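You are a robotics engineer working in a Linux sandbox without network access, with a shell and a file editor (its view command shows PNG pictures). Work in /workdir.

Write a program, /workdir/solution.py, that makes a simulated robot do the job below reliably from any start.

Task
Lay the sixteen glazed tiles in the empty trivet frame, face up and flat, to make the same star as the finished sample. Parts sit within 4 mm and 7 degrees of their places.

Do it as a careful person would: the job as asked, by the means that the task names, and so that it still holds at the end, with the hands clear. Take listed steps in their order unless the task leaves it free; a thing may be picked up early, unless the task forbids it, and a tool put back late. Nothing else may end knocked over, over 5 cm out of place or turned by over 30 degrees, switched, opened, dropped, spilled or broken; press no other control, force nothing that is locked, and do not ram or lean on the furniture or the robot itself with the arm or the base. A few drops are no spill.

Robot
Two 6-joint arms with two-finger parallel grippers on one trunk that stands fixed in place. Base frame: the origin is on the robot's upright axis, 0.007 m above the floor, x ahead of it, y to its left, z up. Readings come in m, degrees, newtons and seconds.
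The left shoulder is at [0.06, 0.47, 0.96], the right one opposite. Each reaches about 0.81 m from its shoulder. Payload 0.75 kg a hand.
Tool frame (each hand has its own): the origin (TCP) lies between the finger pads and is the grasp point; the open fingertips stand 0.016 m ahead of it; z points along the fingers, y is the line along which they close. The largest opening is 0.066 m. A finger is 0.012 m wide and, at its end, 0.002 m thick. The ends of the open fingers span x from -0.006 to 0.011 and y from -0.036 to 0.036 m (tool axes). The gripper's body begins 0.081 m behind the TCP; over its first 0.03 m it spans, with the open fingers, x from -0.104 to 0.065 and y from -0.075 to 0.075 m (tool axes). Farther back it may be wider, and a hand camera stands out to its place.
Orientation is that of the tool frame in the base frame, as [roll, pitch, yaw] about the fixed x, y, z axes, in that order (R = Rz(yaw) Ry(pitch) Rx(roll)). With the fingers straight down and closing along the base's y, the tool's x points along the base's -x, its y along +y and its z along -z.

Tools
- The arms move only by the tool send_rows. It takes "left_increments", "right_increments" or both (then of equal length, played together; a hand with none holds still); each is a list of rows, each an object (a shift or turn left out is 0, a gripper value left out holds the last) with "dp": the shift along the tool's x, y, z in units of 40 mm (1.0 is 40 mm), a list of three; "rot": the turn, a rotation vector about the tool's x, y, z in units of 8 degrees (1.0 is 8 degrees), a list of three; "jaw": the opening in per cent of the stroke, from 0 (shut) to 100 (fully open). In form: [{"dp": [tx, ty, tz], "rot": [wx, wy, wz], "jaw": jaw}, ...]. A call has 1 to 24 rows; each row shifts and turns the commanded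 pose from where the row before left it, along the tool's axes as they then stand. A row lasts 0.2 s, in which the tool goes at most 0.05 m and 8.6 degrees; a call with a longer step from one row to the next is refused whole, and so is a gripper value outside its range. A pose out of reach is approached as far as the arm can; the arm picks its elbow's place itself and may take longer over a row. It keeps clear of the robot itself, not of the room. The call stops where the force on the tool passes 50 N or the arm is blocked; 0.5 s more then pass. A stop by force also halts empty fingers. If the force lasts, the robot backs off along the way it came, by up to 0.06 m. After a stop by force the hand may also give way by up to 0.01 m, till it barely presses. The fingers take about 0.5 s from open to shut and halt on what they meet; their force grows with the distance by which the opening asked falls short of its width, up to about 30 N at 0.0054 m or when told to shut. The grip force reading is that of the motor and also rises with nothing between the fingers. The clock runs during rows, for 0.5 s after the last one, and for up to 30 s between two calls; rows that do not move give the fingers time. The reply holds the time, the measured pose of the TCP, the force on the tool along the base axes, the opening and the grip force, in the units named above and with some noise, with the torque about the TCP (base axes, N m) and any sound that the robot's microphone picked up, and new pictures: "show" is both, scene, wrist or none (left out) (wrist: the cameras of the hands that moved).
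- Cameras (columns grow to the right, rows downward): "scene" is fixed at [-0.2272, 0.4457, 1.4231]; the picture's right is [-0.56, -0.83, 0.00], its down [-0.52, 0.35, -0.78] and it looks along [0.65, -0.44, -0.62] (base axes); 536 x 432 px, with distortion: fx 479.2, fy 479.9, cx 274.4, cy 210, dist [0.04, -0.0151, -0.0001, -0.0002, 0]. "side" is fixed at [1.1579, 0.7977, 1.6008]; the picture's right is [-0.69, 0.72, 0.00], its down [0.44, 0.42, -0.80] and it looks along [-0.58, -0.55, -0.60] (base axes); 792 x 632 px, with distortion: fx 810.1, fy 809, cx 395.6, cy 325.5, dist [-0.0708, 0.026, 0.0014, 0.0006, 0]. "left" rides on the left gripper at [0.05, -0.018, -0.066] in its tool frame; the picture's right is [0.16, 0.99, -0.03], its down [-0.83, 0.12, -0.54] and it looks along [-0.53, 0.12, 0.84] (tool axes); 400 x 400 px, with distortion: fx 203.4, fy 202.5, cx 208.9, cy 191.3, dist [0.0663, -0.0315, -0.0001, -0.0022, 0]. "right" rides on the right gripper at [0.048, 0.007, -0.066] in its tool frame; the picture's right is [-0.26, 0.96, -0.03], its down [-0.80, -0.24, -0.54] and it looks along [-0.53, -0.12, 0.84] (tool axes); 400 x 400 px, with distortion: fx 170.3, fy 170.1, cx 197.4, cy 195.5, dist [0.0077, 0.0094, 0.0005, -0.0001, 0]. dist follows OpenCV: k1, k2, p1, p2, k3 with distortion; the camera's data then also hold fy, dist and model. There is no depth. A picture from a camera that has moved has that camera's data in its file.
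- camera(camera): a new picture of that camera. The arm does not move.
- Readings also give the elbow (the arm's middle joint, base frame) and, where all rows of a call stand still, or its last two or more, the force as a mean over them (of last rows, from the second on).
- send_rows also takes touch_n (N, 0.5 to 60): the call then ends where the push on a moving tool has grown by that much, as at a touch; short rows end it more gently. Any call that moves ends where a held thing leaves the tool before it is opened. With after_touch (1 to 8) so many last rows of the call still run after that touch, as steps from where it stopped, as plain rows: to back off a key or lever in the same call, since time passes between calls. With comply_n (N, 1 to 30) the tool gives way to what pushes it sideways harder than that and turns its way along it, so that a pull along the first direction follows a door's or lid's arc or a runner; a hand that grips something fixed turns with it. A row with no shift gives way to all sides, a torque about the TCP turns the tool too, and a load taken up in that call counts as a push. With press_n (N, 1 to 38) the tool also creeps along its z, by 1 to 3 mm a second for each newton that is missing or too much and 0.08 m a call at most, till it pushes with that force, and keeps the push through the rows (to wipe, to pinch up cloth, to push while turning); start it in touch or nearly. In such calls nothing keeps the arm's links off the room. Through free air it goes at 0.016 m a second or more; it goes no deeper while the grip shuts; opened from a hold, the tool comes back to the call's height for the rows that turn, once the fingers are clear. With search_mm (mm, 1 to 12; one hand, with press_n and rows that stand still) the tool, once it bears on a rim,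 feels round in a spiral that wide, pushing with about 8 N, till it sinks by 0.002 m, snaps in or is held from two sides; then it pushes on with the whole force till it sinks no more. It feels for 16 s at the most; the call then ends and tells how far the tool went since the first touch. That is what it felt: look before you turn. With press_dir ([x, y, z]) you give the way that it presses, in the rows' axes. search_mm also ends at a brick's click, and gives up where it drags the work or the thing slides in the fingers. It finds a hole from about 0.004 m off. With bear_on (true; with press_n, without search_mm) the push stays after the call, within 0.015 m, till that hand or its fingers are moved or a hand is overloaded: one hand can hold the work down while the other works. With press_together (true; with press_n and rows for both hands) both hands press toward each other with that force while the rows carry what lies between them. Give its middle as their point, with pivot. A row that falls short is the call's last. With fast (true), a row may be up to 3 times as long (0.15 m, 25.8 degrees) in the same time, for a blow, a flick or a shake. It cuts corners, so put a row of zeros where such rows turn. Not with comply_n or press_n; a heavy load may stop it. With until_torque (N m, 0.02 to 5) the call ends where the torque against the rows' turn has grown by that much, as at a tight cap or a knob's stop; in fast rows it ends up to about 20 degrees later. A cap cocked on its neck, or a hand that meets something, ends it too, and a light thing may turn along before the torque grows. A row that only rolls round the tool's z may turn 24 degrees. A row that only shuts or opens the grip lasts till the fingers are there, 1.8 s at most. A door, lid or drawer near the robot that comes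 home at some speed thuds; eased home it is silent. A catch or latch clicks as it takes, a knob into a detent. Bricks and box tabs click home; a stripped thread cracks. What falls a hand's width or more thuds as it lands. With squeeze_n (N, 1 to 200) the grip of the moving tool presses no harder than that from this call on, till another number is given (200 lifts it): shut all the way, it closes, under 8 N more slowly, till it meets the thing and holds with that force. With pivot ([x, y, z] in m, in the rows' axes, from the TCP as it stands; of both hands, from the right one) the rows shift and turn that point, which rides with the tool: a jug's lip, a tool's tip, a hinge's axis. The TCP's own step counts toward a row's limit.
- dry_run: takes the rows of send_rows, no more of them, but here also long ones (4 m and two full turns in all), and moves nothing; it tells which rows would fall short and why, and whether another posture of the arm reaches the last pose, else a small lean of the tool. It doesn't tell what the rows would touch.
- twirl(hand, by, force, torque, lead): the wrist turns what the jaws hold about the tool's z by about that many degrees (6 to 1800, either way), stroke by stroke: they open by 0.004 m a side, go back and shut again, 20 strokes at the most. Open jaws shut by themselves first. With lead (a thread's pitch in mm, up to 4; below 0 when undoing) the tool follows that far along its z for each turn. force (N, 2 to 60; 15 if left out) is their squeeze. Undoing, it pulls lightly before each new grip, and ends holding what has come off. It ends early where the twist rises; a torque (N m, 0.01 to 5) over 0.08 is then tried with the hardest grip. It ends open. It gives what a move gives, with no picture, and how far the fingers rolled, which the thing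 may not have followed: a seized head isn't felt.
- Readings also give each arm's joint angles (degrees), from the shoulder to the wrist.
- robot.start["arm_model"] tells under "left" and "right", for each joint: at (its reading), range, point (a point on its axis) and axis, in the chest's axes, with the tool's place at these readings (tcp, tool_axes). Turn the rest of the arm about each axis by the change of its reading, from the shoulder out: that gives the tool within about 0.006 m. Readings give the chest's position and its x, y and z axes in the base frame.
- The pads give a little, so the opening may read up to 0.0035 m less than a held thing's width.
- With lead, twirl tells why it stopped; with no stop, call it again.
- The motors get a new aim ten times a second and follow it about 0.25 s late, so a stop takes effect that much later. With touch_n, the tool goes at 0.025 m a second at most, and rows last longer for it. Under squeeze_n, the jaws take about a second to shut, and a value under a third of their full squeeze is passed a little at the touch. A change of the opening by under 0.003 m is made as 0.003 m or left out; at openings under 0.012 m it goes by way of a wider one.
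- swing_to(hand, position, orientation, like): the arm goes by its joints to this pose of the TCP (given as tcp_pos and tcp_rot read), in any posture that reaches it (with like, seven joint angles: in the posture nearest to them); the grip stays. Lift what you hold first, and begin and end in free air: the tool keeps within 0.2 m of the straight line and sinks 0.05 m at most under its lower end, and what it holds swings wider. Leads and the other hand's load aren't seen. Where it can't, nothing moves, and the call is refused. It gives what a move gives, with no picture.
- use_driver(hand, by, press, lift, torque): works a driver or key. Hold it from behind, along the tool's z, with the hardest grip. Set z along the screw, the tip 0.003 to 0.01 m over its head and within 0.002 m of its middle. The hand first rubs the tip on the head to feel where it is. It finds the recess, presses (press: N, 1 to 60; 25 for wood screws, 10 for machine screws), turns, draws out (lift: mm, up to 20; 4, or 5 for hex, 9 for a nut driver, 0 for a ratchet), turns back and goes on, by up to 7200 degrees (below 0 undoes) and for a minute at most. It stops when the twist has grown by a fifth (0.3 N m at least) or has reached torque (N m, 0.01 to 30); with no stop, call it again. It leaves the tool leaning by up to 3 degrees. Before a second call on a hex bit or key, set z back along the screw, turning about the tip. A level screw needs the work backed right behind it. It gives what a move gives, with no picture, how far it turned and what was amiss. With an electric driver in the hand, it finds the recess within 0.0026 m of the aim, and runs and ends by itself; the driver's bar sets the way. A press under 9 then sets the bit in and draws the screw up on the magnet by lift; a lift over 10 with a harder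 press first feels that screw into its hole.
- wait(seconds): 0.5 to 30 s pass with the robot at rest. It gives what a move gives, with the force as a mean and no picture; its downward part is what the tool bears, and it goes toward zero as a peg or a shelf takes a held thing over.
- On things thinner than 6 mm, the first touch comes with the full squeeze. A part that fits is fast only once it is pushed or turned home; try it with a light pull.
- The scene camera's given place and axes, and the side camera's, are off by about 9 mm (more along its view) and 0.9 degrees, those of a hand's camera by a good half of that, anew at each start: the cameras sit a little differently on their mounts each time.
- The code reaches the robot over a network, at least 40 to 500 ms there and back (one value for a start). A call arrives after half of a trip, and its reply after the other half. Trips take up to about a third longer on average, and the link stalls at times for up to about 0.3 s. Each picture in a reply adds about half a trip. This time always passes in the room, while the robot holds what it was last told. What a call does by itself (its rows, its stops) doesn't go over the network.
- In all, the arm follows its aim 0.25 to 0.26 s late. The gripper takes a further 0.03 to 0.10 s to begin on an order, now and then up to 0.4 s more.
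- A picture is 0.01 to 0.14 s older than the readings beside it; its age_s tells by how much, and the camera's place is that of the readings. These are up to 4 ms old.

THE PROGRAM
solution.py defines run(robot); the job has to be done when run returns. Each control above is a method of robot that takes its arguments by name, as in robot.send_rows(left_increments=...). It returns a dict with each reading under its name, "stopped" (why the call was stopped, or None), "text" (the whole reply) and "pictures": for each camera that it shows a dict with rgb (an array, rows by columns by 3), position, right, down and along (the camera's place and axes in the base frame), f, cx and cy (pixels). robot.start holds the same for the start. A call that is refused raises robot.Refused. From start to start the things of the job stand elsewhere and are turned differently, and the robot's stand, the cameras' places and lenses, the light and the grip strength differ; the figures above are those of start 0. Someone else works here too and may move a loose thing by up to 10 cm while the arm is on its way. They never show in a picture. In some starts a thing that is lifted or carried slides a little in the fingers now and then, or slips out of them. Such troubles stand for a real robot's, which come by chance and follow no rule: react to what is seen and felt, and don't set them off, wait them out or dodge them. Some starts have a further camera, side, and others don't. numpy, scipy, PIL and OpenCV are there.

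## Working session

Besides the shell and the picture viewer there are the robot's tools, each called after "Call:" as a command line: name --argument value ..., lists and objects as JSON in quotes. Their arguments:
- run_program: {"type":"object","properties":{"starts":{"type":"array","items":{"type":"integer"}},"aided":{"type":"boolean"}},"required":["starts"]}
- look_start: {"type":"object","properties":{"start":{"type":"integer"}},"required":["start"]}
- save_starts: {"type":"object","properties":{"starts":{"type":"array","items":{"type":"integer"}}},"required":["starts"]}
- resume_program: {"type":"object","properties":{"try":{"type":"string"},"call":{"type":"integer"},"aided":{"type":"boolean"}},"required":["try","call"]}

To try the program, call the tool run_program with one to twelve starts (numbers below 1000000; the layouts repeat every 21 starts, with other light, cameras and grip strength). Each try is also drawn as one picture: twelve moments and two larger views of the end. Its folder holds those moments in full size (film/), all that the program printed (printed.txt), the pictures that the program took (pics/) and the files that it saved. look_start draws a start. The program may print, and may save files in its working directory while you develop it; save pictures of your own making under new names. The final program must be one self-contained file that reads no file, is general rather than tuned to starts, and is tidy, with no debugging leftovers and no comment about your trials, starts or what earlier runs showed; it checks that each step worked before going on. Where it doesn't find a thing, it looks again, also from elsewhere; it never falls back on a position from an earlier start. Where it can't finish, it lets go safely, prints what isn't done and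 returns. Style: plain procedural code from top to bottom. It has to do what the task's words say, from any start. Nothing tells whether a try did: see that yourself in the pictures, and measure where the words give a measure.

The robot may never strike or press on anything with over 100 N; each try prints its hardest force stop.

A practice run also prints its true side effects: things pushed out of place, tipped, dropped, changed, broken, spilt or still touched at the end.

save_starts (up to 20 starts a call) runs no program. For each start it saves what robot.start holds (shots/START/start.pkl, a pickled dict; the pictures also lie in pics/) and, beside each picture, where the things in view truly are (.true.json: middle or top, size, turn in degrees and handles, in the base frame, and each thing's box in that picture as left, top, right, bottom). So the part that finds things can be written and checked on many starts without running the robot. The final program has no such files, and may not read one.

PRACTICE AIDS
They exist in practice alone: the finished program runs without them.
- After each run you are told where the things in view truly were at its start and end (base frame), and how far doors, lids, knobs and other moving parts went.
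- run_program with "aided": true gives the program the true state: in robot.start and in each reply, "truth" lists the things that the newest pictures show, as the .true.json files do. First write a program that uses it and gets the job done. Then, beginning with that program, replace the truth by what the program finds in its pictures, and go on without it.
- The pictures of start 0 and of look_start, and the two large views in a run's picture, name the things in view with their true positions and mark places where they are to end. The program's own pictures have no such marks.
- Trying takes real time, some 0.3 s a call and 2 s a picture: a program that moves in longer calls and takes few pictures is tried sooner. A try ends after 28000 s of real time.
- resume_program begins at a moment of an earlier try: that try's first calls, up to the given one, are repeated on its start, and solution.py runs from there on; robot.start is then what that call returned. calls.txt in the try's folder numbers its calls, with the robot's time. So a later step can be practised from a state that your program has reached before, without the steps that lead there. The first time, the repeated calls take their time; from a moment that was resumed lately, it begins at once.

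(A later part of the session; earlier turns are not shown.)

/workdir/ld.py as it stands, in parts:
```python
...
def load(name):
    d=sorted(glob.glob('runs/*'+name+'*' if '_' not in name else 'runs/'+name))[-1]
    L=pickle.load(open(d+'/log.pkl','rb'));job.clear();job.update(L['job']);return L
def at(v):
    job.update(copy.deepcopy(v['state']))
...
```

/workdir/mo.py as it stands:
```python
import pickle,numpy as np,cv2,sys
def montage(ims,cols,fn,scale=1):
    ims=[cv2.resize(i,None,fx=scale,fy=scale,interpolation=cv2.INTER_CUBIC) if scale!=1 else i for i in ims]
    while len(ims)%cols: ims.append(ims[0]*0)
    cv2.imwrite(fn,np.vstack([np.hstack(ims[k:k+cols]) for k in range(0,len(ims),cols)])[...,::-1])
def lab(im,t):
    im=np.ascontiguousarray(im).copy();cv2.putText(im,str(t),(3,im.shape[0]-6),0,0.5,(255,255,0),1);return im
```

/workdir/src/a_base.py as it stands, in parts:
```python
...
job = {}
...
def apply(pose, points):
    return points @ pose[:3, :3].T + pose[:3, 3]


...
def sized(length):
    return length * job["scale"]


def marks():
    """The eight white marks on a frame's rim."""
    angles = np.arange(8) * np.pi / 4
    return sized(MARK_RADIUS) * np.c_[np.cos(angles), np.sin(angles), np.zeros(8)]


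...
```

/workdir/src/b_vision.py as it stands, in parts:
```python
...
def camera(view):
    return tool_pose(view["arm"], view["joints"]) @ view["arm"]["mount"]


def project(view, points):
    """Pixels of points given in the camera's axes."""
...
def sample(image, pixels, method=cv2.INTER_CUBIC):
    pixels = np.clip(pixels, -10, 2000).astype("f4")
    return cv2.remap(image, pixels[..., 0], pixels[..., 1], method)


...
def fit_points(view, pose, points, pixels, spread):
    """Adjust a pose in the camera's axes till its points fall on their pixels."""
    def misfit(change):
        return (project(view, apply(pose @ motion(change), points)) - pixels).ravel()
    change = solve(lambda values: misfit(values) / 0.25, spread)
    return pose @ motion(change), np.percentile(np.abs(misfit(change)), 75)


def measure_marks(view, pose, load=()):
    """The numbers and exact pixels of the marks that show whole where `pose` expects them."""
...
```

```bash
cd /workdir && cat src/e_act.py src/z_dev.py ld.py ed.py t17.py
```

```text
# ---------------------------------------------------------------------------- handling tiles

def glide(arm, pose):
    """Move along the straight way to a pose; False if the arm cannot follow it."""
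    poses = route(arm, tool_now(arm), pose)
    for waypoint in poses or []:
        step(arm, waypoint)
    return poses is not None


def holding(arm, tile):
    return abs(read_opening(arm) - sized(WIDTH[tile["shape"]])) < 0.005


def see_grip(view, tile, grip):
    """The tool's pose in the held tile's axes, as a picture shows it, or None."""
    expected = tool_pose(view["arm"], view["joints"]) @ inv(grip)
    change, support = fit_tile(tile, [(view, expected)], (0.003, 0.003, 0.0005, 2, 2, 2),
                               (8, 4, 2, 1.5))
    dbg("  held", diff(np.eye(4), change), support, job["swell"], job["rms"])  #DBG
    return inv(change) @ grip if support > 0.6 else None


def pick(arm, tile, grip):
    travel(arm, raised(tile["pose"] @ grip, 0.04))
    set_opening(arm, open_width(tile))
    job["loose"] = [other for other in job["loose"] if other is not tile]
    near = [other for other in note_tiles(look(arm)) if kind(other) == kind(tile)
            and norm((other["pose"] - tile["pose"])[:2, 3]) < 0.012]
    if not near:
        dbg("  not there")  #DBG
        return None
    pose = min((near[0]["pose"] @ symmetry for symmetry in symmetries(tile["shape"])),
               key=lambda option: norm(option - tile["pose"]))
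    dbg("  tile", diff(tile["pose"], pose), near[0]["support"], near[0]["swell"], near[0]["rms"])  #DBG
    settle(arm, raised(pose @ grip, GRIP_DEPTH + 0.005), 0.0015)
    for depth in (0.008, 0.012, 0.016):  #DBG
        step(arm, raised(pose @ grip, -depth), learn=False)  #DBG
        dbg("  touch", (apply(tool_now(arm), FINGER_TIP)[:, 2].min() - mat_height()) * 1000, "tilt", 180 - slope(grip), "r", norm((pose[:3, 3] - arm["shoulder"])[:2]), job["reading"][arm["name"] + "_contact_force"])  #DBG
    step(arm, raised(pose @ grip, 0.004), learn=False)  #DBG
    settle(arm, pose @ grip, 0.0007)
    set_opening(arm, 0)
    dbg("  shut", diff(pose @ grip, tool_now(arm)), read_opening(arm) * 1000, sized(WIDTH[tile["shape"]]) * 1000, job["reading"][arm["name"] + "_gripper_force"])  #DBG
    job["loose"] = [other for other in job["loose"] if other is not near[0]]
    step(arm, carrying(pose, grip))
    return see_grip(look(arm), tile, grip) if holding(arm, tile) else None


def release(arm, tile):
    set_opening(arm, sized(WIDTH[tile["shape"]]) + 0.005)
    step(arm, raised(tool_now(arm), 0.04))


def lay(arm, tile, grip, target, slot):
    if not glide(arm, carrying(job["frame"] @ target, grip)):
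        raise Stuck("no way")
    if slot is None:
        step(arm, job["frame"] @ target @ grip, learn=False)
        release(arm, tile)
        note_tiles(look(arm))
        return
    view = look(arm)
    grip = see_grip(view, tile, grip) if holding(arm, tile) else None
    if grip is None:
        dbg("  LOST", read_opening(arm))  #DBG
        release(arm, tile)
        return
    frame = locate_frame(view, [apply(inv(grip), corners(tile["shape"]))])
    goal = (job["frame"] if frame is None else frame) @ target
    settle(arm, raised(goal @ grip, sized(THICKNESS) + 0.002), 0.0006)
    dbg("  above", diff(goal, tool_now(arm) @ inv(grip)))  #DBG
    height = GRIP_DEPTH + 0.001 - (PROUD if slot % 2 else 0)
    step(arm, raised(goal @ grip, height), learn=False)
    dbg("  in", diff(raised(goal, height), tool_now(arm) @ inv(grip)))  #DBG
    see_grip(look(arm), tile, grip)  #DBG
    release(arm, tile)
    view = look(arm)
    frame = locate_frame(view)
    change, support = fit_tile(tile, [(view, (job["frame"] if frame is None else frame) @ target)], (0.002, 0.002, 0.0005, 2, 2, 3), (4, 2, 1.5))
    dbg("  LAID", diff(np.eye(4), change), support, job["swell"], job["rms"])  #DBG
    job["laid"][slot] = target @ change


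def run(robot):
    get_ready(robot)
    survey()
    read_sample()
    dbg(Counter(map(kind, job["loose"])))  #DBG
    for _ in range(26):
        move = next_move()
        if not move:
            break
        arm, tile = move["arm"], move["tile"]
        dbg("MOVE", arm["name"], kind(tile), "slot", move["slot"], "cost", move["cost"], "tilt", 180 - slope(move["grip"]))  #DBG
        grip = pick(arm, tile, move["grip"])
        if grip is None:
            release(arm, tile)
        else:
            lay(arm, tile, grip, move["target"], move["slot"])
    set_opening(job["arms"][0], STROKE)  #DBG
    list(take_views(job["arms"][0], FRAME_VIEWS[1:2]))  #DBG
    for arm in job["arms"]:
        park(arm)


import pickle, copy, traceback, time, sys
np.set_printoptions(precision=2, suppress=True, linewidth=200)
DEV = dict(views=[], trace=[], lines=[], echo=False)
def fmt(a): return '%.2f' % a if isinstance(a, (float, np.floating)) else str(a)
def dbg(*a, quiet=False):
    s = '[%d|%d] ' % (len(DEV['views']) - 1, DEV.get('calls', 0)) + ' '.join(map(fmt, a)); DEV['lines'].append(s)
    if DEV['echo']: print(s)
def diff(A, B):
    D = inv(A) @ B
    return np.r_[D[:3, 3] * 1000, np.degrees(cv2.Rodrigues(D[:3, :3])[0].ravel())]
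def trace(tag, arm, **k): DEV['trace'].append(dict(k, tag=tag, h=arm['name'], n=len(DEV['views'])))
def keep(view):
    view['tag'] = sys._getframe(2).f_code.co_name
    view['state'] = copy.deepcopy({k: v for k, v in job.items() if k not in ('robot', 'reading', 'arms')})
    view['truth'] = DEV.get('truth')
    DEV['views'].append(view)
class Spy:
    def __init__(s, r): s.r = r; s.start = r.start; s.Refused = r.Refused
    def __getattr__(s, n):
        def f(**k):
            o = getattr(s.r, n)(**k); DEV['calls'] = DEV.get('calls', 0) + 1
            if o.get('truth'): DEV['truth'] = o['truth']
            t = [l for l in o.get('text', '').split('\n') if 'sound' in l.lower() or 'heard' in l.lower()]
            if t: dbg('SOUND', t)
            return o
        return f
real_run = globals().get('run')
def run(robot):
    t0 = time.time()
    try: real_run(Spy(robot))
    except BaseException: print(traceback.format_exc()[-900:])
    finally:
        pickle.dump(dict(DEV, job={k: v for k, v in job.items() if k != 'robot'}, start=robot.start), open('log.pkl', 'wb'))
        open('dbg.txt', 'w').write('\n'.join(DEV['lines']) + '\n')
        print('real %.0f s, cpu %.0f s, %d views' % (time.time() - t0, time.process_time(), len(DEV['views'])))
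from dev import *
from mo import *
import glob,dev
def load(name):
    d=sorted(glob.glob('runs/*'+name+'*' if '_' not in name else 'runs/'+name))[-1]
    L=pickle.load(open(d+'/log.pkl','rb'));job.clear();job.update(L['job']);return L
def at(v):
    job.update(copy.deepcopy(v['state']))
def poly(im,v,P,col=(0,255,255),k=1):
    uv=project(v,apply(inv(camera(v)),P));cv2.polylines(im,[np.clip(np.round(((uv+0.5)*k-0.5)*16),-1e6,1e6).astype('i4')],True,col,1,cv2.LINE_AA,4)
if __name__=='__main__':
    L=load(sys.argv[1]);ix=eval('np.r_[%s]'%sys.argv[2]);cols=int(sys.argv[3]) if len(sys.argv)>3 else 4
    montage([lab(L['views'][i]['rgb'],'%d %s'%(i,L['views'][i]['tag'])) for i in ix],min(cols,len(ix)),'v/z.png',float(sys.argv[4]) if len(sys.argv)>4 else 1)
import re
def sub(fn,old,new,n=1):
    p='/workdir/src/'+fn;s=open(p).read()
    assert s.count(old)==n,(fn,old,s.count(old))
    open(p,'w').write(s.replace(old,new))
def fun(fn,name,new):
    """replace top-level function `name` by text `new`"""
    p='/workdir/src/'+fn;s=open(p).read()
    m=re.search(r'^def %s\(.*?(?=^\n\n|\Z)'%name,s,re.S|re.M)
    assert m,name
    new=new.strip('\n')
    open(p,'w').write(s[:m.start()]+(new+'\n'+s[m.end():] if new else s[m.end()+2:]))
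from dev import *
import json,glob
import dev
for i in map(int,sys.argv[1:]):
    th=json.load(open(glob.glob(f'shots/{i}/pics/*side.true.json')[0]))['things'];fr=th[0]
    job.update(scale=fr['size'][0]/.25,frame=level([*fr['centre'][:2],fr['foot_top_z'][1]],fr['yaw']),laid={},arms=[dict(name=h,side=sd,shoulder=SHOULDER*[1,sd,1],offsets=np.zeros(6),tool_error=np.eye(4)) for h,sd in(('left',1),('right',-1))])
    job['sample']=rigid(about_y(-65),job['frame'][:3,3]+[.28,0,.12])
    job['pattern']=['blue','red','white','green','blue','yellow','white','green']*2
    job['loose']=[dict(colour=t['name'].split()[0],shape=t['name'].split()[1],pose=level([*t['centre'][:2],t['foot_top_z'][1]],t['yaw'])) for t in th[1:]]
    s=pickle.load(open(f'shots/{i}/start.pkl','rb'));job['reading']=s
    for a in job['arms']: a['mount']=inv(read_pose(a))@given_camera(s['pictures'][a['name']])
    if i==int(sys.argv[1]):
        dev.travel=lambda arm,pose:print('   ',pose[:3,3]-job['frame'][:3,3],joints_for(arm,pose));dev.look=lambda a:1
        print(len(list(take_views(a,FRAME_VIEWS+TILE_VIEWS+WIDE_VIEWS))))
        for plan in [(0.25, 0, 0.4, -30, 70), (0.25, 0.1, 0.45, -15, 62),(0.25, -0.1, 0.42, -20, 75)]: look_at(a, job["frame"][:3, 3] + [plan[0], a["side"] * plan[1], 0.06], *plan[2:])
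    o=[];t=time.time()
    while 1:
        m=next_move()
        if not m or len(o)>30: break
        job['loose']=[x for x in job['loose'] if x is not m['tile']]
        if m['slot'] is None: job['loose'].append(dict(m['tile'],pose=job['frame']@m['target']))
        else: job['laid'][m['slot']]=m['target']
        o.append('%s%s:%d/%.1f'%(m['arm']['name'][0],'*' if m['slot'] is None else m['slot'],180.1-slope(m['grip']),m['cost']))
    print(i,len(job['loose']),' '.join(o),'%.0fs'%(time.time()-t))
```

```bash
cd /workdir && ls runs/010_start7 runs/010_start7/film | head -50; cat runs/010_start7/dbg.txt | cut -c1-190 | head -230; nproc
```

```text
runs/010_start7:
calls.txt
dbg.txt
film
film.png
log.pkl
pics
printed.txt
solution.py

runs/010_start7/film:
00_0s.png
01_33s.png
02_68s.png
03_94s.png
04_131s.png
05_184s.png
06_253s.png
07_350s.png
08_480s.png
09_561s.png
10_656s.png
11_738s.png
[10|41] mount left [-0.96  3.34  0.49] 1.00 -0.15 0.15
[20|75] mount right [-4.98 -3.86 -2.57] 1.00 -0.04 0.14
[20|75] calib [456.97   2.74 776.56] 5.48 [-0.9   0.06 -0.12  1.09  1.7  -1.74 -0.75  0.28 -0.68  0.09 -0.01  0.02] [ 0.14 -0.08 -0.26  1.03 -0.28 -0.92 -1.17  0.33 -0.25 -0.09  0.03 -0.01] 
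[21|85] sample [ 0.27 -0.06  0.13] [-0.81  0.15  0.57] ['blue', 'green', 'white', 'yellow', 'blue', 'green', 'white', 'red', 'blue', 'green', 'white', 'yellow', 'blue', 'green', 'white', 're
[21|85] Counter({('square', 'green'): 4, ('diamond', 'white'): 4, ('diamond', 'blue'): 4, ('square', 'red'): 2, ('square', 'yellow'): 2})
[21|85] MOVE right ('square', 'red') slot 15 cost 0.46 tilt 24.00
[22|92]   not there
[22|95] MOVE right ('square', 'red') slot 15 cost 0.45 tilt 24.00
[23|98]   tile [-0.29  0.71  0.13  0.    0.23  0.11] 1.00 -0.67 0.30
[23|101]   touch 0.76 tilt 24.00 r 0.34 [-2.9, -1.5, 5.5]
[23|102]   touch 0.64 tilt 24.00 r 0.34 [-0.7, -0.3, 20.0]
[23|103]   touch 0.64 tilt 24.00 r 0.34 [-4.6, -4.0, 25.7]
[23|112]   shut [-0.26  0.09 -0.13  0.01 -0.1  -0.05] 41.50 42.72 28.10
[24|115]   held [-0.14 -1.    0.01  1.42 -0.06 -0.1 ] 0.86 -0.01 0.56
[25|125]   held [-0.13  0.47  0.25  1.55 -0.82 -0.04] 0.86 0.41 0.47
[25|125]   frame 2 0.08 [-0.2  -1.28 -0.66 -0.03 -0.09 -0.59]
[25|133]   above [-0.85 -0.48 17.98  0.02  0.21 -0.16]
[25|135]   in [-0.05 -0.4   1.08 -0.04  0.03  0.21]
[26|136]   held [-0.24  0.3  -0.17 -2.97  0.15  0.6 ] 0.96 -0.26 0.47
[27|140]   frame 4 0.16 [ 0.16  1.36 -0.21 -0.19 -0.1   0.61]
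[27|140]   LAID [-0.17  1.7  -0.22 -0.13  0.3   0.36] 1.00 -0.74 0.25
[27|140] MOVE left ('square', 'green') slot 1 cost 0.60 tilt 24.00
[28|148]   tile [ 0.29 -0.19 -0.02 -0.52 -0.12  0.84] 1.00 -0.70 0.32
[28|150]   touch 0.61 tilt 24.00 r 0.57 [-5.9, 3.9, 4.6]
[28|151]   touch 0.40 tilt 24.00 r 0.57 [-0.2, -1.2, 15.1]
[28|152]   touch 0.39 tilt 24.00 r 0.57 [-9.4, 5.1, 14.2]
[28|161]   shut [-0.16 -0.29  1.33 -0.06  0.11  0.35] 41.50 42.72 27.70
[29|164]   held [-0.09 -1.    0.11 -1.08  0.65 -0.1 ] 0.98 0.16 0.27
[30|171]   held [ 0.01  0.45  0.01 -1.35  1.11 -0.36] 0.96 0.05 0.40
[30|171]   frame 3 0.04 [ 0.46 -0.06 -0.15  0.1   0.06 -0.1 ]
[30|178]   above [ 0.33  0.11 16.68 -0.    0.13 -0.24]
[30|180]   in [ 0.    0.13  0.32  0.05 -0.   -0.15]
[31|181]   held [-0.04  0.2  -0.14 -0.74 -1.26  0.01] 0.98 -0.29 0.35
[32|185]   frame 3 0.03 [-0.05 -0.1   0.2   0.01  0.02  0.  ]
[32|185]   LAID [ 0.27  1.41 -0.21 -2.26  1.48 -0.26] 1.00 -0.83 0.31
[32|185] MOVE right ('square', 'green') slot 13 cost 0.33 tilt 18.00
[33|192]   tile [-0.04 -1.11 -0.22 -0.    0.03 -0.13] 1.00 -0.74 0.26
[33|195]   touch 1.06 tilt 18.00 r 0.40 [-1.7, -0.7, 8.6]
[33|196]   touch 0.85 tilt 18.00 r 0.40 [-3.8, -2.2, 19.0]
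[33|197]   touch 0.84 tilt 18.00 r 0.40 [-6.1, -3.6, 24.7]
[33|208]   shut [ 0.05 -0.39 -0.03  0.05  0.13  0.08] 41.50 42.72 28.20
[34|211]   held [-0.85  0.13 -0.12 -0.05  1.4   0.12] 0.98 -0.15 0.32
[35|220]   held [ 0.12  0.08 -0.22 -1.98  0.29 -0.15] 0.98 -0.31 0.23
[35|220]   frame 0 9.00 [ 0. -0.  0.  0.  0.  0.]
[35|226]   above [-0.68 -0.12 15.29 -0.05  0.06  0.08]
[35|228]   in [-1.52 -0.03  0.13 -0.07  0.47  0.07]
[36|229]   held [-0.01 -0.04 -0.19  0.53 -0.38 -0.01] 0.96 -0.30 0.33
[37|233]   frame 1 0.00 [-0.   -0.07  0.   -0.    0.   -0.  ]
[37|233]   LAID [ 0.04  0.22 -0.28 -1.02  1.85  0.34] 0.99 -0.91 0.32
[37|233] MOVE left ('square', 'yellow') slot 3 cost 0.35 tilt 12.00
[38|240]   tile [ 2.18  0.65 -0.11 -0.16 -0.06 -0.3 ] 1.00 -0.28 0.18
[38|249]   touch 0.40 tilt 12.00 r 0.49 [-0.6, 0.6, 2.6]
[38|250]   touch -0.02 tilt 12.00 r 0.49 [-3.3, 1.3, 9.8]
[38|251]   touch -0.01 tilt 12.00 r 0.49 [-4.3, 3.2, 14.0]
[38|262]   shut [-0.87 -0.07 -0.5  -0.08 -0.22 -0.4 ] 41.50 42.72 28.00
[39|265]   held [-0.84  0.61 -0.2  -0.86 -0.06 -0.42] 1.00 -0.32 0.26
[40|272]   held [ 0.14  0.02 -0.12  0.39  0.53 -0.14] 0.95 -0.21 0.31
[40|272]   frame 1 0.00 [-0.44 -0.07 -0.   -0.    0.    0.17]
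[40|280]   above [ 0.59 -0.69 16.62 -0.07 -0.21 -0.06]
[40|281]   in [-0.76 -0.04  1.63  0.19  0.08  0.17]
[41|282]   held [ 0.12  0.11 -0.15 -0.06  0.08  0.14] 1.00 -0.27 0.26
[42|286]   frame 2 0.01 [-0.38  0.06 -0.15 -0.02  0.   -0.07]
[42|286]   LAID [-1.28  0.02 -0.12  0.07 -0.1   0.63] 1.00 -0.36 0.19
[42|286] MOVE right ('square', 'red') slot 7 cost 0.38 tilt 18.00
[43|295]   tile [-1.34 -0.27 -0.06 -0.25  0.08 -0.74] 0.99 -0.31 0.25
[43|299]   touch 1.25 tilt 18.00 r 0.52 [-1.3, 0.3, 4.1]
[43|300]   touch 1.16 tilt 18.00 r 0.52 [-5.7, -4.2, 10.5]
[43|301]   touch 0.96 tilt 18.00 r 0.52 [-8.2, -5.3, 17.3]
[43|311]   shut [ 1.32 -0.07  0.14  0.08  0.37  0.1 ] 41.50 42.72 28.40
[44|314]   held [-0.78  0.98 -0.03 -1.01  0.81 -0.39] 0.91 -0.08 0.42
[45|319]   held [-0.47 -0.57 -0.84 -0.24 -1.58  0.26] 0.85 -1.30 0.23
[45|319]   frame 0 9.00 [-0. -0. -0.  0.  0.  0.]
[45|326]   above [ 2.03 -0.39 17.95 -0.18 -0.66 -0.13]
[45|328]   in [-2.17 -1.31 -0.06 -0.03  0.17 -0.09]
[46|329]   held [-0.07  0.06 -0.9  -1.73 -0.34 -0.02] 0.53 -1.47 0.17
[47|333]   frame 1 0.00 [ 0.32 -0.05 -0.    0.   -0.    0.04]
[47|333]   LAID [-1.72 -0.81 -0.33  0.1  -0.42 -0.03] 0.99 -1.00 0.26
[47|333] MOVE left ('square', 'yellow') slot 11 cost 0.50 tilt 24.00
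[48|340]   tile [-0.31  2.25 -0.06  0.03 -0.05  0.25] 1.00 -0.31 0.20
[48|343]   touch 0.58 tilt 24.00 r 0.45 [-0.8, 0.1, 2.7]
[48|344]   touch 0.39 tilt 24.00 r 0.45 [-3.4, 4.5, 11.7]
[48|345]   touch 0.10 tilt 24.00 r 0.45 [-6.0, 7.9, 19.4]
[48|357]   shut [-0.34 -0.41 -0.54  0.07 -0.16 -0.03] 41.50 42.72 27.70
[49|359]   held [-0.23 -0.41 -0.19  0.55 -1.02  0.3 ] 0.98 -0.34 0.37
[50|365]   held [-0.03  0.31 -0.23 -1.26  1.52  0.17] 1.00 -0.51 0.27
[50|365]   frame 4 0.03 [-0.34  0.16 -0.12  0.09  0.04  0.13]
[50|366]   above [-0.25 -0.19 16.6   0.19  0.13 -0.01]
[50|367]   in [ 0.9   0.75 -0.15  0.41 -0.22  0.05]
[51|368]   held [-0.05  0.1  -0.17 -0.18 -0.66 -0.06] 1.00 -0.36 0.31
[52|372]   frame 4 0.04 [ 0.4  -0.43  0.12  0.03 -0.02 -0.06]
[52|372]   LAID [ 1.31  1.18 -0.12 -0.02  0.21 -0.36] 1.00 -0.54 0.24
[52|372] MOVE left ('square', 'green') slot 5 cost 0.51 tilt 24.00
[53|379]   tile [ 0.4   0.86  0.08  0.03 -0.2  -0.22] 0.99 -0.62 0.34
[53|388]   touch 1.11 tilt 24.00 r 0.65 [-1.0, 1.1, 1.4]
[53|389]   touch 0.51 tilt 24.00 r 0.65 [-7.1, 1.6, 5.3]
[53|390]   touch 0.29 tilt 24.00 r 0.65 [-5.1, 1.2, 7.9]
[53|395]   shut [ 0.27 -0.09  0.27  0.    0.22 -0.14] 41.50 42.72 28.10
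[54|398]   held [ 0.06  0.7  -0.25  1.44 -3.83  0.06] 0.79 -0.48 0.44
[55|403]   held [-0.18 -0.35 -0.31 -0.99  0.88 -0.4 ] 0.91 -0.62 0.35
[55|403]   frame 2 0.00 [-0.41 -0.07  0.12  0.    0.01 -0.06]
[55|411]   above [-0.4   0.67 17.18  0.23  0.17  0.09]
[55|413]   in [-0.21  1.29 -0.25  0.17 -0.02  0.1 ]
[56|414]   held [ 0.23  0.18 -0.39  0.43  2.1   0.61] 0.98 -0.71 0.28
[57|418]   frame 2 0.00 [ 0.23  0.22 -0.02 -0.   -0.    0.02]
[57|418]   LAID [-0.66  1.08 -0.22 -0.1  -0.68  0.29] 1.00 -0.93 0.21
[57|418] MOVE right ('square', 'green') slot 9 cost 0.50 tilt 24.00
[58|428]   tile [ 0.57  2.8  -0.22 -0.03 -0.02 -0.  ] 0.99 -0.25 0.36
[58|433]   touch 1.56 tilt 24.00 r 0.60 [-3.7, -2.7, 2.7]
[58|435]   touch 1.50 tilt 24.00 r 0.60 [-3.1, -0.7, 12.9]
[58|436]   touch 1.61 tilt 24.00 r 0.60 [-7.4, -4.1, 12.0]
[58|448]   shut [ 1.16 -1.03  0.26  0.24  0.25 -0.15] 41.50 42.72 28.00
[59|450]   held [ 0.82  0.82 -0.28 -2.84  0.21 -0.91] 0.82 -0.39 0.46
[60|457]   held [-0.15 -0.45  0.12  2.89 -0.83  0.28] 0.84 0.21 0.47
[60|457]   frame 0 9.00 [-0.  0.  0.  0.  0.  0.]
[60|465]   above [-0.72  1.39 13.48  0.06 -0.05  0.07]
[60|467]   in [-0.33  0.24  0.28 -0.01 -0.1  -0.11]
[61|468]   held [ 0.04  0.13  0.06 -0.65  1.4  -0.09] 0.84 0.07 0.35
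[62|472]   frame 1 0.00 [-0.33 -0.07  0.   -0.    0.    0.05]
[62|472]   LAID [-0.2   0.72 -0.31 -0.08 -1.19  0.29] 0.99 -1.08 0.24
[62|472] MOVE right ('diamond', 'white') slot 10 cost 0.33 tilt 12.00
[63|478]   tile [ 0.32 -0.91 -0.05 -0.02  0.07  0.32] 1.00 0.19 0.14
[63|482]   touch 1.29 tilt 12.00 r 0.47 [-3.1, -1.8, 5.2]
[63|483]   touch 0.89 tilt 12.00 r 0.47 [-6.5, -4.4, 13.1]
[63|484]   touch 1.29 tilt 12.00 r 0.47 [-7.3, -2.9, 20.1]
[63|490]   shut [ 1.29 -0.11  0.07 -0.01 -0.07  0.03] 28.80 29.74 28.50
[64|493]   held [-0.49 -0.38  0.1   0.54 -0.78  0.01] 1.00 0.23 0.23
[65|499]   held [ 0.78  0.13  0.16 -0.64  1.1  -0.18] 1.00 0.30 0.24
[65|499]   frame 1 0.00 [-0.02 -0.61  0.01 -0.    0.   -0.01]
[65|505]   above [ 0.54 -0.08 16.44 -0.03 -0.11  0.2 ]
[65|507]   in [ 0.75 -0.12 -1.49 -0.19 -0.26 -0.3 ]
[66|508]   held [ 0.   -0.02  0.07 -0.11  0.14 -0.03] 1.00 0.15 0.22
[67|512]   frame 1 0.00 [ 0.08 -0.19  0.   -0.   -0.    0.05]
[67|512]   LAID [ 0.4  -0.54 -0.02  0.72  0.79 -0.1 ] 1.00 -0.23 0.14
[67|512] MOVE right ('diamond', 'blue') slot 12 cost 0.39 tilt 12.00
[68|517]   tile [-1.33  2.28 -0.19 -0.02  0.06  0.64] 0.97 -0.53 0.37
[68|519]   touch 1.70 tilt 12.00 r 0.52 [-2.4, -1.0, 7.0]
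[68|520]   touch 1.42 tilt 12.00 r 0.52 [-4.2, 0.2, 12.6]
[68|521]   touch 1.34 tilt 12.00 r 0.52 [-7.4, -2.7, 16.7]
[68|528]   shut [ 0.58  0.27 -0.07 -0.05  0.16 -0.19] 28.80 29.74 28.20
[69|531]   held [ 0.05 -0.34  0.21  1.65 -1.23 -0.66] 0.78 0.44 0.42
[70|537]   held [-0.86  0.68 -0.03 -1.5   0.64  0.12] 0.94 -0.10 0.18
[70|537]   frame 1 0.00 [ 0.51 -0.35  0.01 -0.   -0.    0.07]
[70|544]   above [-1.57  0.17 16.24  0.07  0.07 -0.18]
[70|546]   in [-0.24 -0.6   0.24  0.16  0.04 -0.27]
[71|547]   held [ 0.27  0.1  -0.07 -1.05  0.79  0.18] 1.00 -0.15 0.16
[72|551]   frame 1 0.00 [ 0.7  -0.18  0.01 -0.   -0.    0.24]
[72|551]   LAID [-1.37 -1.3   0.18  0.07  0.21 -0.29] 0.95 0.96 0.18
[72|551] MOVE right ('diamond', 'blue') slot 8 cost 0.41 tilt 12.00
[73|556]   tile [ 0.35  1.42 -0.12  0.24  0.23  0.47] 0.94 -0.91 0.37
[73|558]   touch 0.12 tilt 12.00 r 0.45 [-0.9, -0.9, 6.9]
[73|559]   touch 0.24 tilt 12.00 r 0.45 [-4.9, -3.4, 15.7]
[73|560]   touch 0.25 tilt 12.00 r 0.45 [-5.8, -6.3, 20.2]
[73|573]   shut [ 2.7  -1.96 -0.94  0.44  0.59 -0.31] 28.80 29.74 27.90
[74|576]   held [ 3.24  0.99 -0.25  0.86  1.19 -0.71] 0.94 -0.55 0.34
[75|580]   held [-0.13 -0.04 -0.48 -0.16  0.76  0.15] 0.95 -0.93 0.28
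[75|580]   frame 0 9.00 [ 0. -0.  0.  0.  0.  0.]
[75|581]   above [ 0.44  0.19 16.64  0.11  0.08  0.18]
[75|583]   in [ 0.51  2.17 -2.27  0.01 -0.17 -0.  ]
[76|584]   held [-0.05 -0.03 -0.47  0.25 -0.67  0.16] 0.98 -0.87 0.27
[77|588]   frame 1 0.00 [ 0.44 -0.   -0.01  0.   -0.    0.  ]
[77|588]   LAID [ 0.44  1.52 -0.22  1.    0.73  0.1 ] 0.99 -1.09 0.21
[77|588] MOVE left ('diamond', 'white') slot 6 cost 0.36 tilt 12.00
[78|598]   tile [-0.88  0.52 -0.01  0.07 -0.   -0.08] 1.00 -0.07 0.15
[78|603]   touch 0.61 tilt 12.00 r 0.52 [1.2, -0.6, 1.0]
[78|604]   touch 0.00 tilt 12.00 r 0.52 [-5.7, 4.3, 8.1]
[78|605]   touch 0.07 tilt 12.00 r 0.52 [-3.6, 4.2, 12.9]
[78|610]   shut [ 0.32 -0.46 -0.4   0.15 -0.03  0.11] 28.80 29.74 27.80
[79|613]   held [-0.33 -0.14 -0.2  -0.25 -1.74  0.15] 0.94 -0.48 0.37
[80|617]   held [-0.15 -0.05 -0.21 -0.27 -1.41 -0.17] 0.97 -0.48 0.30
[80|617]   frame 1 0.00 [-0.9  -0.18  0.02 -0.    0.    0.12]
[80|621]   above [-0.19 -0.21 16.58  0.21 -0.03  0.4 ]
[80|623]   in [-0.06 -2.07 -0.64 -0.11 -0.11 -0.31]
[81|624]   held [ 0.19  0.02 -0.18 -0.26  0.92  0.08] 0.97 -0.51 0.26
[82|628]   frame 4 0.04 [ 0.12 -0.18  0.15  0.04 -0.06  0.12]
[82|628]   LAID [-0.24 -1.72 -0.05 -0.08 -0.24 -0.04] 1.00 -0.30 0.17
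[82|628] MOVE right ('diamond', 'white') slot 14 cost 0.77 tilt 24.00
[83|635]   tile [ 0.39 -0.29 -0.07  0.1   0.01 -0.42] 1.00 -0.18 0.24
[83|638]   touch 0.87 tilt 24.00 r 0.48 [-6.4, -6.2, 5.4]
[83|639]   touch 0.86 tilt 24.00 r 0.48 [-2.8, -2.4, 8.5]
[83|640]   touch 0.76 tilt 24.00 r 0.48 [-2.1, -2.5, 15.6]
[83|650]   shut [ 0.77  0.3  -0.25  0.02 -0.29  0.01] 28.80 29.74 28.40
[84|652]   held [ 0.06  0.14 -0.15  1.68 -1.38  0.4 ] 0.91 -0.33 0.36
[85|663]   held [-0.19  0.19 -0.12  0.22 -0.73  0.47] 0.91 -0.26 0.49
[85|663]   frame 3 0.12 [-0.39  0.25 -0.03 -0.29 -0.22 -0.12]
[85|665]   above [-0.38 -0.34 16.58 -0.05 -0.18  0.13]
[85|666]   in [-0.68  0.09 -0.6   0.06  0.29 -0.13]
[86|667]   held [-0.08 -0.1  -0.07  0.65 -0.84  0.12] 0.96 -0.14 0.42
[87|671]   frame 4 0.14 [ 0.48  0.31 -0.05 -0.21 -0.23  0.06]
[87|671]   LAID [-0.61  0.01 -0.07 -0.42  0.68 -0.45] 1.00 -0.41 0.22
[87|671] MOVE left ('diamond', 'blue') slot 0 cost 0.66 tilt 18.00
[88|681]   tile [-0.1  -0.36 -0.24 -0.1  -0.04 -0.07] 0.96 -0.93 0.27
[88|686]   touch 0.53 tilt 18.00 r 0.43 [-2.4, 0.1, 6.6]
[88|687]   touch 0.63 tilt 18.00 r 0.43 [-7.4, 2.8, 13.3]
[88|688]   touch 0.53 tilt 18.00 r 0.43 [-9.5, 4.7, 19.8]
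[88|695]   shut [-0.71 -0.81  0.6   0.05 -0.19 -0.04] 28.80 29.74 28.50
[89|698]   held [-0.96 -0.27  0.09 -0.25 -0.36 -0.06] 0.72 0.15 0.37
[90|704]   held [ 0.06 -0.15 -0.    0.12 -0.45  0.31] 0.73 -0.01 0.46
[90|704]   frame 4 0.03 [ 0.13 -0.07 -0.22  0.01  0.02  0.  ]
[90|711]   above [-0.1  -0.06 17.4  -0.18 -0.09  0.1 ]
[90|713]   in [-0.94  0.98  0.19  0.14  0.22 -0.02]
[91|714]   held [ 1.36  0.04 -0.3  -1.28  2.87 -0.25] 1.00 -0.66 0.40
[92|718]   frame 6 0.07 [-0.22 -0.26  0.05  0.1  -0.05 -0.01]
[92|718]   LAID [ 0.55  1.51 -0.17 -0.71  0.18 -0.18] 1.00 -0.94 0.21
[92|718] MOVE left ('diamond', 'white') slot 2 cost 0.56 tilt 24.00
[93|723]   tile [ 0.28  0.15  0.02 -0.07  0.13 -0.01] 1.00 0.08 0.20
[93|731]   touch 0.39 tilt 24.00 r 0.58 [-1.2, 0.8, 2.6]
[93|732]   touch 0.33 tilt 24.00 r 0.58 [-6.2, 2.1, 6.8]
[93|733]   touch 0.19 tilt 24.00 r 0.58 [-0.5, 2.2, 14.1]
[93|743]   shut [ 1.14  0.16 -0.74 -0.3  -0.03  0.11] 28.80 29.74 28.00
[94|746]   held [ 0.41  0.1  -0.12 -1.54  0.06  0.24] 1.00 -0.32 0.22
[95|750]   held [ 0.09  0.06 -0.1  -1.75  0.04  0.06] 0.95 -0.28 0.24
[95|750]   frame 2 0.00 [-1.28 -0.4   0.15  0.01  0.   -0.17]
[95|758]   above [ 0.59  1.07 14.92  0.29  0.11  0.13]
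[95|759]   in [-0.85  0.77 -2.    0.34  0.02  0.14]
[96|760]   held [-0.03  0.04 -0.15  0.52  0.44  0.08] 0.97 -0.39 0.24
[97|764]   frame 3 0.06 [ 2.41 -0.22 -0.39  0.01 -0.07 -0.34]
[97|764]   LAID [-1.47  2.13 -0.01 -0.24  0.85 -0.01] 1.00 -0.21 0.19
[97|764] MOVE left ('diamond', 'blue') slot 4 cost 0.77 tilt 30.00
[98|769]   tile [-0.08  0.1   0.01  0.07  0.   -0.2 ] 1.00 -0.97 0.16
[98|778]   touch 0.57 tilt 30.00 r 0.68 [-6.8, 3.6, 3.3]
[98|780]   touch 0.20 tilt 30.00 r 0.68 [0.2, 0.5, 8.7]
[98|782]   touch 0.41 tilt 30.00 r 0.68 [-6.8, 4.8, 7.2]
[98|791]   shut [-0.46 -0.2   0.15  0.04  0.04 -0.18] 28.80 29.74 28.10
[99|794]   held [ 0.    0.67 -0.21 -3.18 -1.37  0.46] 0.95 -0.64 0.28
[100|799]   held [-0.78 -0.32 -0.21  1.67  2.13 -0.87] 0.94 -0.58 0.41
[100|799]   frame 2 0.01 [ 0.68 -0.39  0.24  0.01  0.02  0.12]
[100|805]   above [ 0.15 -0.49 16.69 -0.15  0.07  0.18]
[100|807]   in [-1.73 -2.54  4.57 -0.73  0.5   0.29]
[101|808]   held [ 0.46  0.07 -0.26  0.6   0.44  0.32] 0.89 -0.70 0.44
[102|812]   frame 3 0.05 [-0.86  0.33  0.07  0.06 -0.03 -0.17]
2
```

View /workdir/start0/pics/000_side.png

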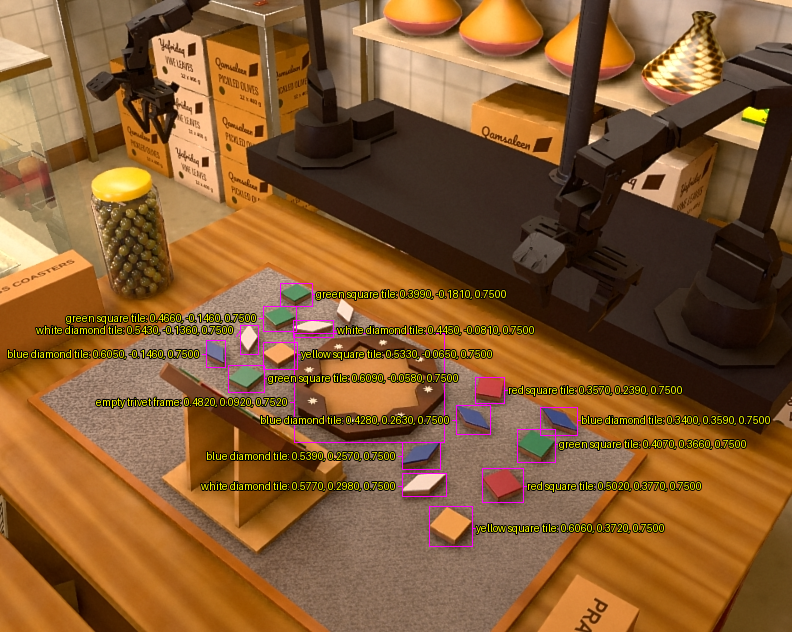

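```bash
cd /workdir && python3 ld.py 010 '35,45,60,65,75,76,77,95,100,101,102,103' 4 1
```

```text
(no output)
```

View /workdir/v/z.png

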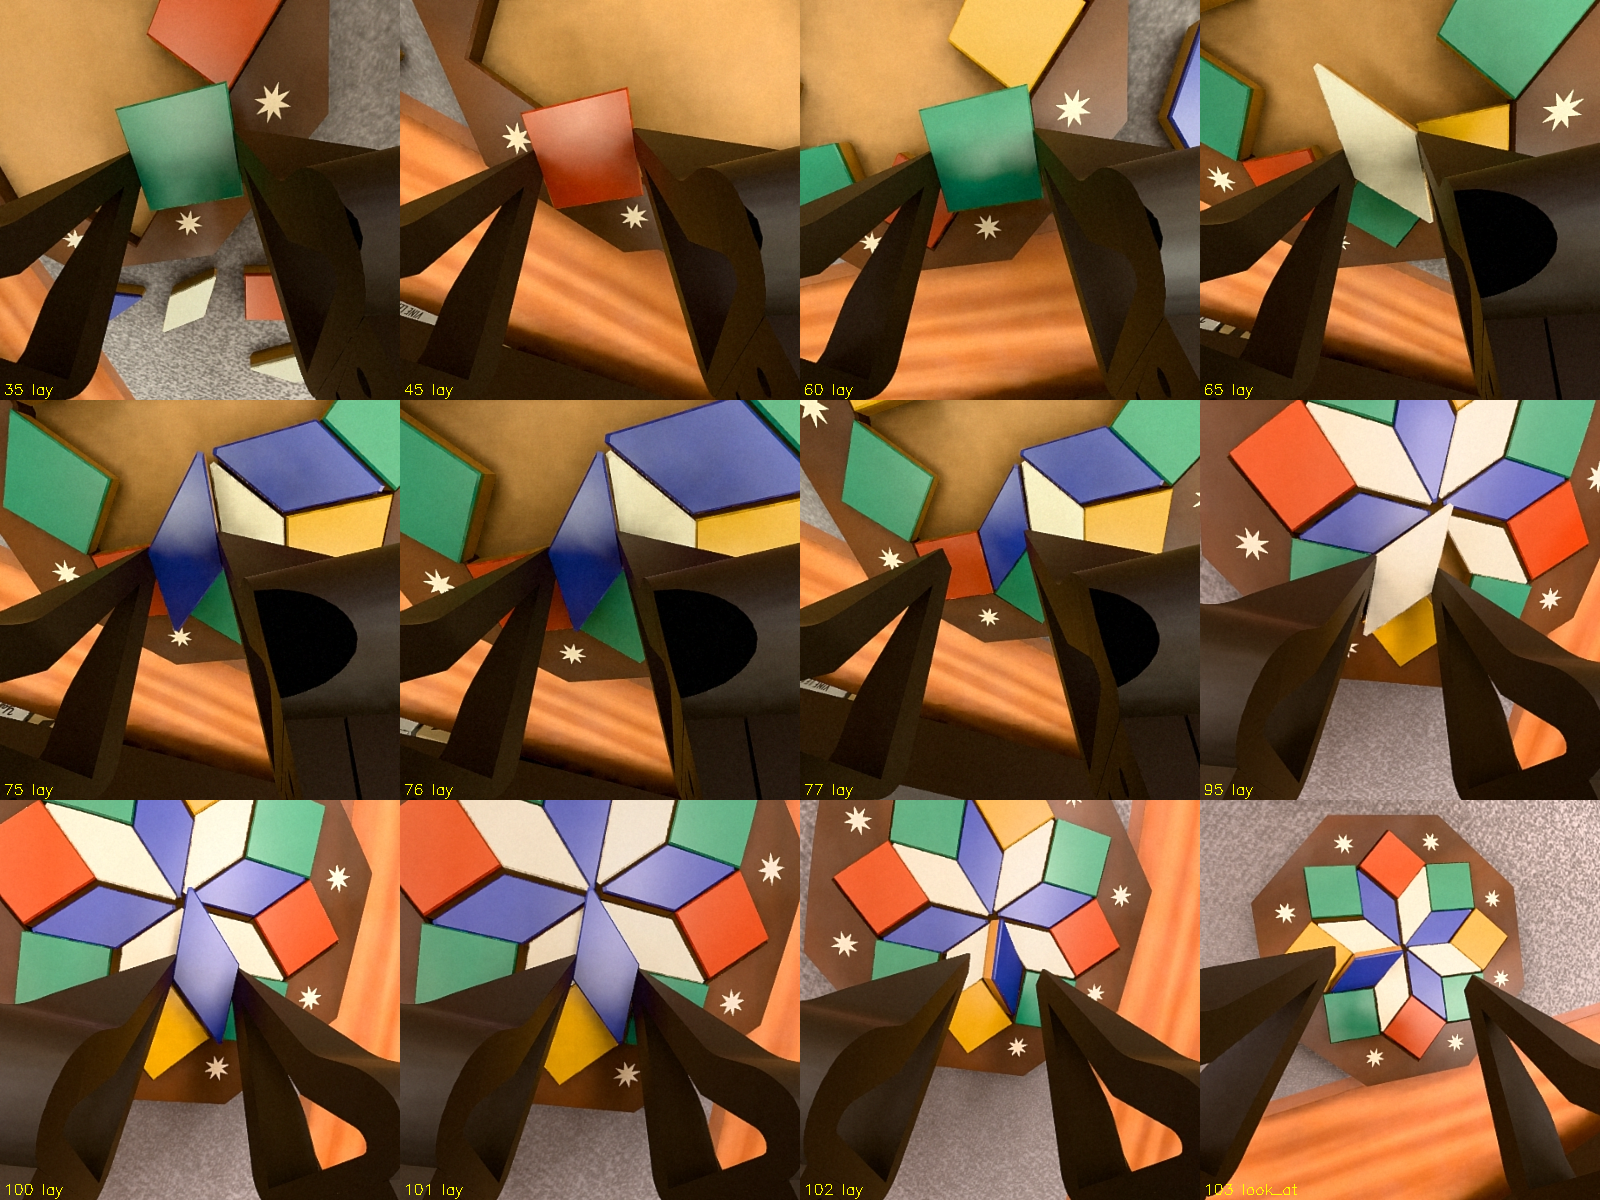

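```bash
cd /workdir && cat > t22.py <<'E'
from ld import *
L=load('010');V=L['views'];at(V[30])
y,x=np.mgrid[-1:1:161j,-1:1:161j];grid=sized(0.016)*np.c_[x.ravel(),y.ravel(),0*x.ravel()]
P=[]
for v in V[1:21]+V[22:]:
    pose=inv(camera(v))@job['frame'];n,px=measure_marks(v,pose)
    if len(n)<4: continue
    pose,e=fit_points(v,pose,marks()[n],px,[.01]*3+[2]*3)
    for k in n:
        if apply(pose,marks()[k])[2]<.19:
            p=sample(v['rgb'][...,1:].mean(2).astype('f4'),project(v,apply(pose,marks()[k]+grid)).reshape(161,161,2))
            d,b=np.percentile(p,[40,96]);P.append((p-d)/(b-d))
M=np.median(P,0);print(len(P))
def star(a,b,ph,s):
    t=np.arange(16)*np.pi/8+ph;r=np.where(np.arange(16)%2,b,a)
    im=np.zeros((644,644),'u1');cv2.fillPoly(im,[np.round((np.c_[r*np.cos(t),r*np.sin(t)]*20+321.5)*16).astype('i4')],255,cv2.LINE_AA,4)
    return cv2.GaussianBlur(cv2.resize(im.astype('f4')/255,(161,161),interpolation=cv2.INTER_AREA),(0,0),s)
r=least_squares(lambda p:(star(*p[:4])*p[4]-M).ravel(),[11,5,.01,2,1],diff_step=.02);print(r.x,np.std(r.fun))
cv2.imwrite('v/z.png',cv2.resize(np.clip(np.hstack([M,star(*r.x[:4])])*200+20,0,255).astype('u1'),None,fx=2,fy=2))
E
python3 t22.py; ls exp; for i in 0 1 2 3 4 5 6 7 8 9 10; do python3 t17.py $i | tail -1; done
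```

```text
48
[8.63 3.69 0.   1.55 1.02] 0.01983942729795806
base.py
e1.py
e2.py
e3.py
e4.py
e5.py
e6.py
e7.py
0 0 r*:30/3.9 l3:18/2.8 l1:24/0.5 r15:30/0.7 r13:24/0.7 l5:12/0.4 r11:24/0.5 l7:12/0.3 l9:12/0.3 l12:12/0.3 l10:12/0.3 l8:12/0.3 l6:24/0.7 r14:34/1.2 l0:18/0.3 r*:24/1.0 l4:18/0.4 12s
1 0 l1:24/0.4 r15:24/0.6 l3:18/0.4 r13:24/0.4 l5:12/0.4 r11:38/2.5 l9:12/0.3 l7:38/2.1 l8:12/0.3 l10:12/0.3 l6:24/0.6 l4:12/0.4 r12:24/0.6 r14:24/0.6 r*:24/1.0 l0:18/0.4 7s
2 1 l3:38/2.1 r15:12/0.7 l5:30/0.8 r1:24/0.6 l7:18/0.4 r11:24/0.6 l9:24/0.5 r13:24/0.6 r14:18/0.4 r12:18/0.5 l10:24/0.4 r0:24/0.5 l8:24/0.6 r2:30/1.0 8s
3 0 r3:34/1.3 l5:30/0.7 l7:30/0.7 l9:12/0.4 r1:12/0.3 l11:24/0.6 r15:12/0.3 r13:12/0.3 r14:12/0.3 r0:12/0.3 r12:12/0.3 l10:24/0.5 l8:18/0.4 l6:24/0.5 r4:24/0.4 7s
4 0 l3:18/2.6 r1:34/3.5 r15:24/2.8 l13:12/0.3 l5:12/0.4 r11:24/0.6 r7:38/6.7 l9:12/0.3 l4:18/0.3 r*:12/1.2 l6:18/0.4 l8:12/0.3 r*:30/1.2 l10:18/0.3 l12:34/8.5 r14:30/0.7 l0:24/0.5 8s
5 3 r5:30/1.0 r7:30/0.6 r3:24/0.4 l9:18/0.5 l11:24/0.5 r15:12/0.3 l13:38/2.4 r14:12/0.3 r0:12/0.4 r10:18/0.3 l8:24/0.5 l6:30/1.0 42s
6 1 l5:34/1.2 r3:24/0.7 l7:18/0.4 r1:24/0.4 l9:12/0.4 l11:34/1.2 r15:12/0.3 r13:18/0.4 r0:18/0.4 l2:34/1.0 r4:24/0.5 r12:18/0.5 l10:18/0.5 r8:24/0.5 10s
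7 1 r3:24/0.6 l5:24/0.4 r1:12/0.4 l7:24/0.6 l11:12/0.5 r15:12/0.3 l13:18/0.4 r9:24/0.4 l8:12/0.3 l10:12/0.4 r12:12/0.4 r14:12/0.3 r0:18/0.3 r6:24/0.5 7s
8 2 r15:30/0.6 r*:24/1.0 l3:18/0.4 l13:18/0.3 l5:12/0.3 r11:30/0.6 l7:12/0.3 l9:12/0.3 l8:12/0.3 l6:12/0.3 l10:12/0.4 r*:24/0.9 l12:18/0.4 r14:30/0.8 l0:24/0.6 60s
9 1 r3:18/0.5 l7:18/0.4 l9:34/1.2 r1:18/0.3 l11:12/0.4 r15:12/0.3 r13:12/0.3 r0:12/0.3 l14:38/2.5 l12:30/0.8 l10:18/0.4 l8:18/0.4 r6:24/0.5 r4:18/0.5 58s
10 0 l5:30/0.9 r3:24/0.8 r1:18/0.5 l7:18/0.4 l11:34/1.3 r9:24/0.6 l15:30/0.7 r13:12/0.3 l10:18/0.4 l12:24/0.5 r14:12/0.4 r0:18/0.4 l8:18/0.5 r6:30/0.7 r4:24/0.7 6s
```

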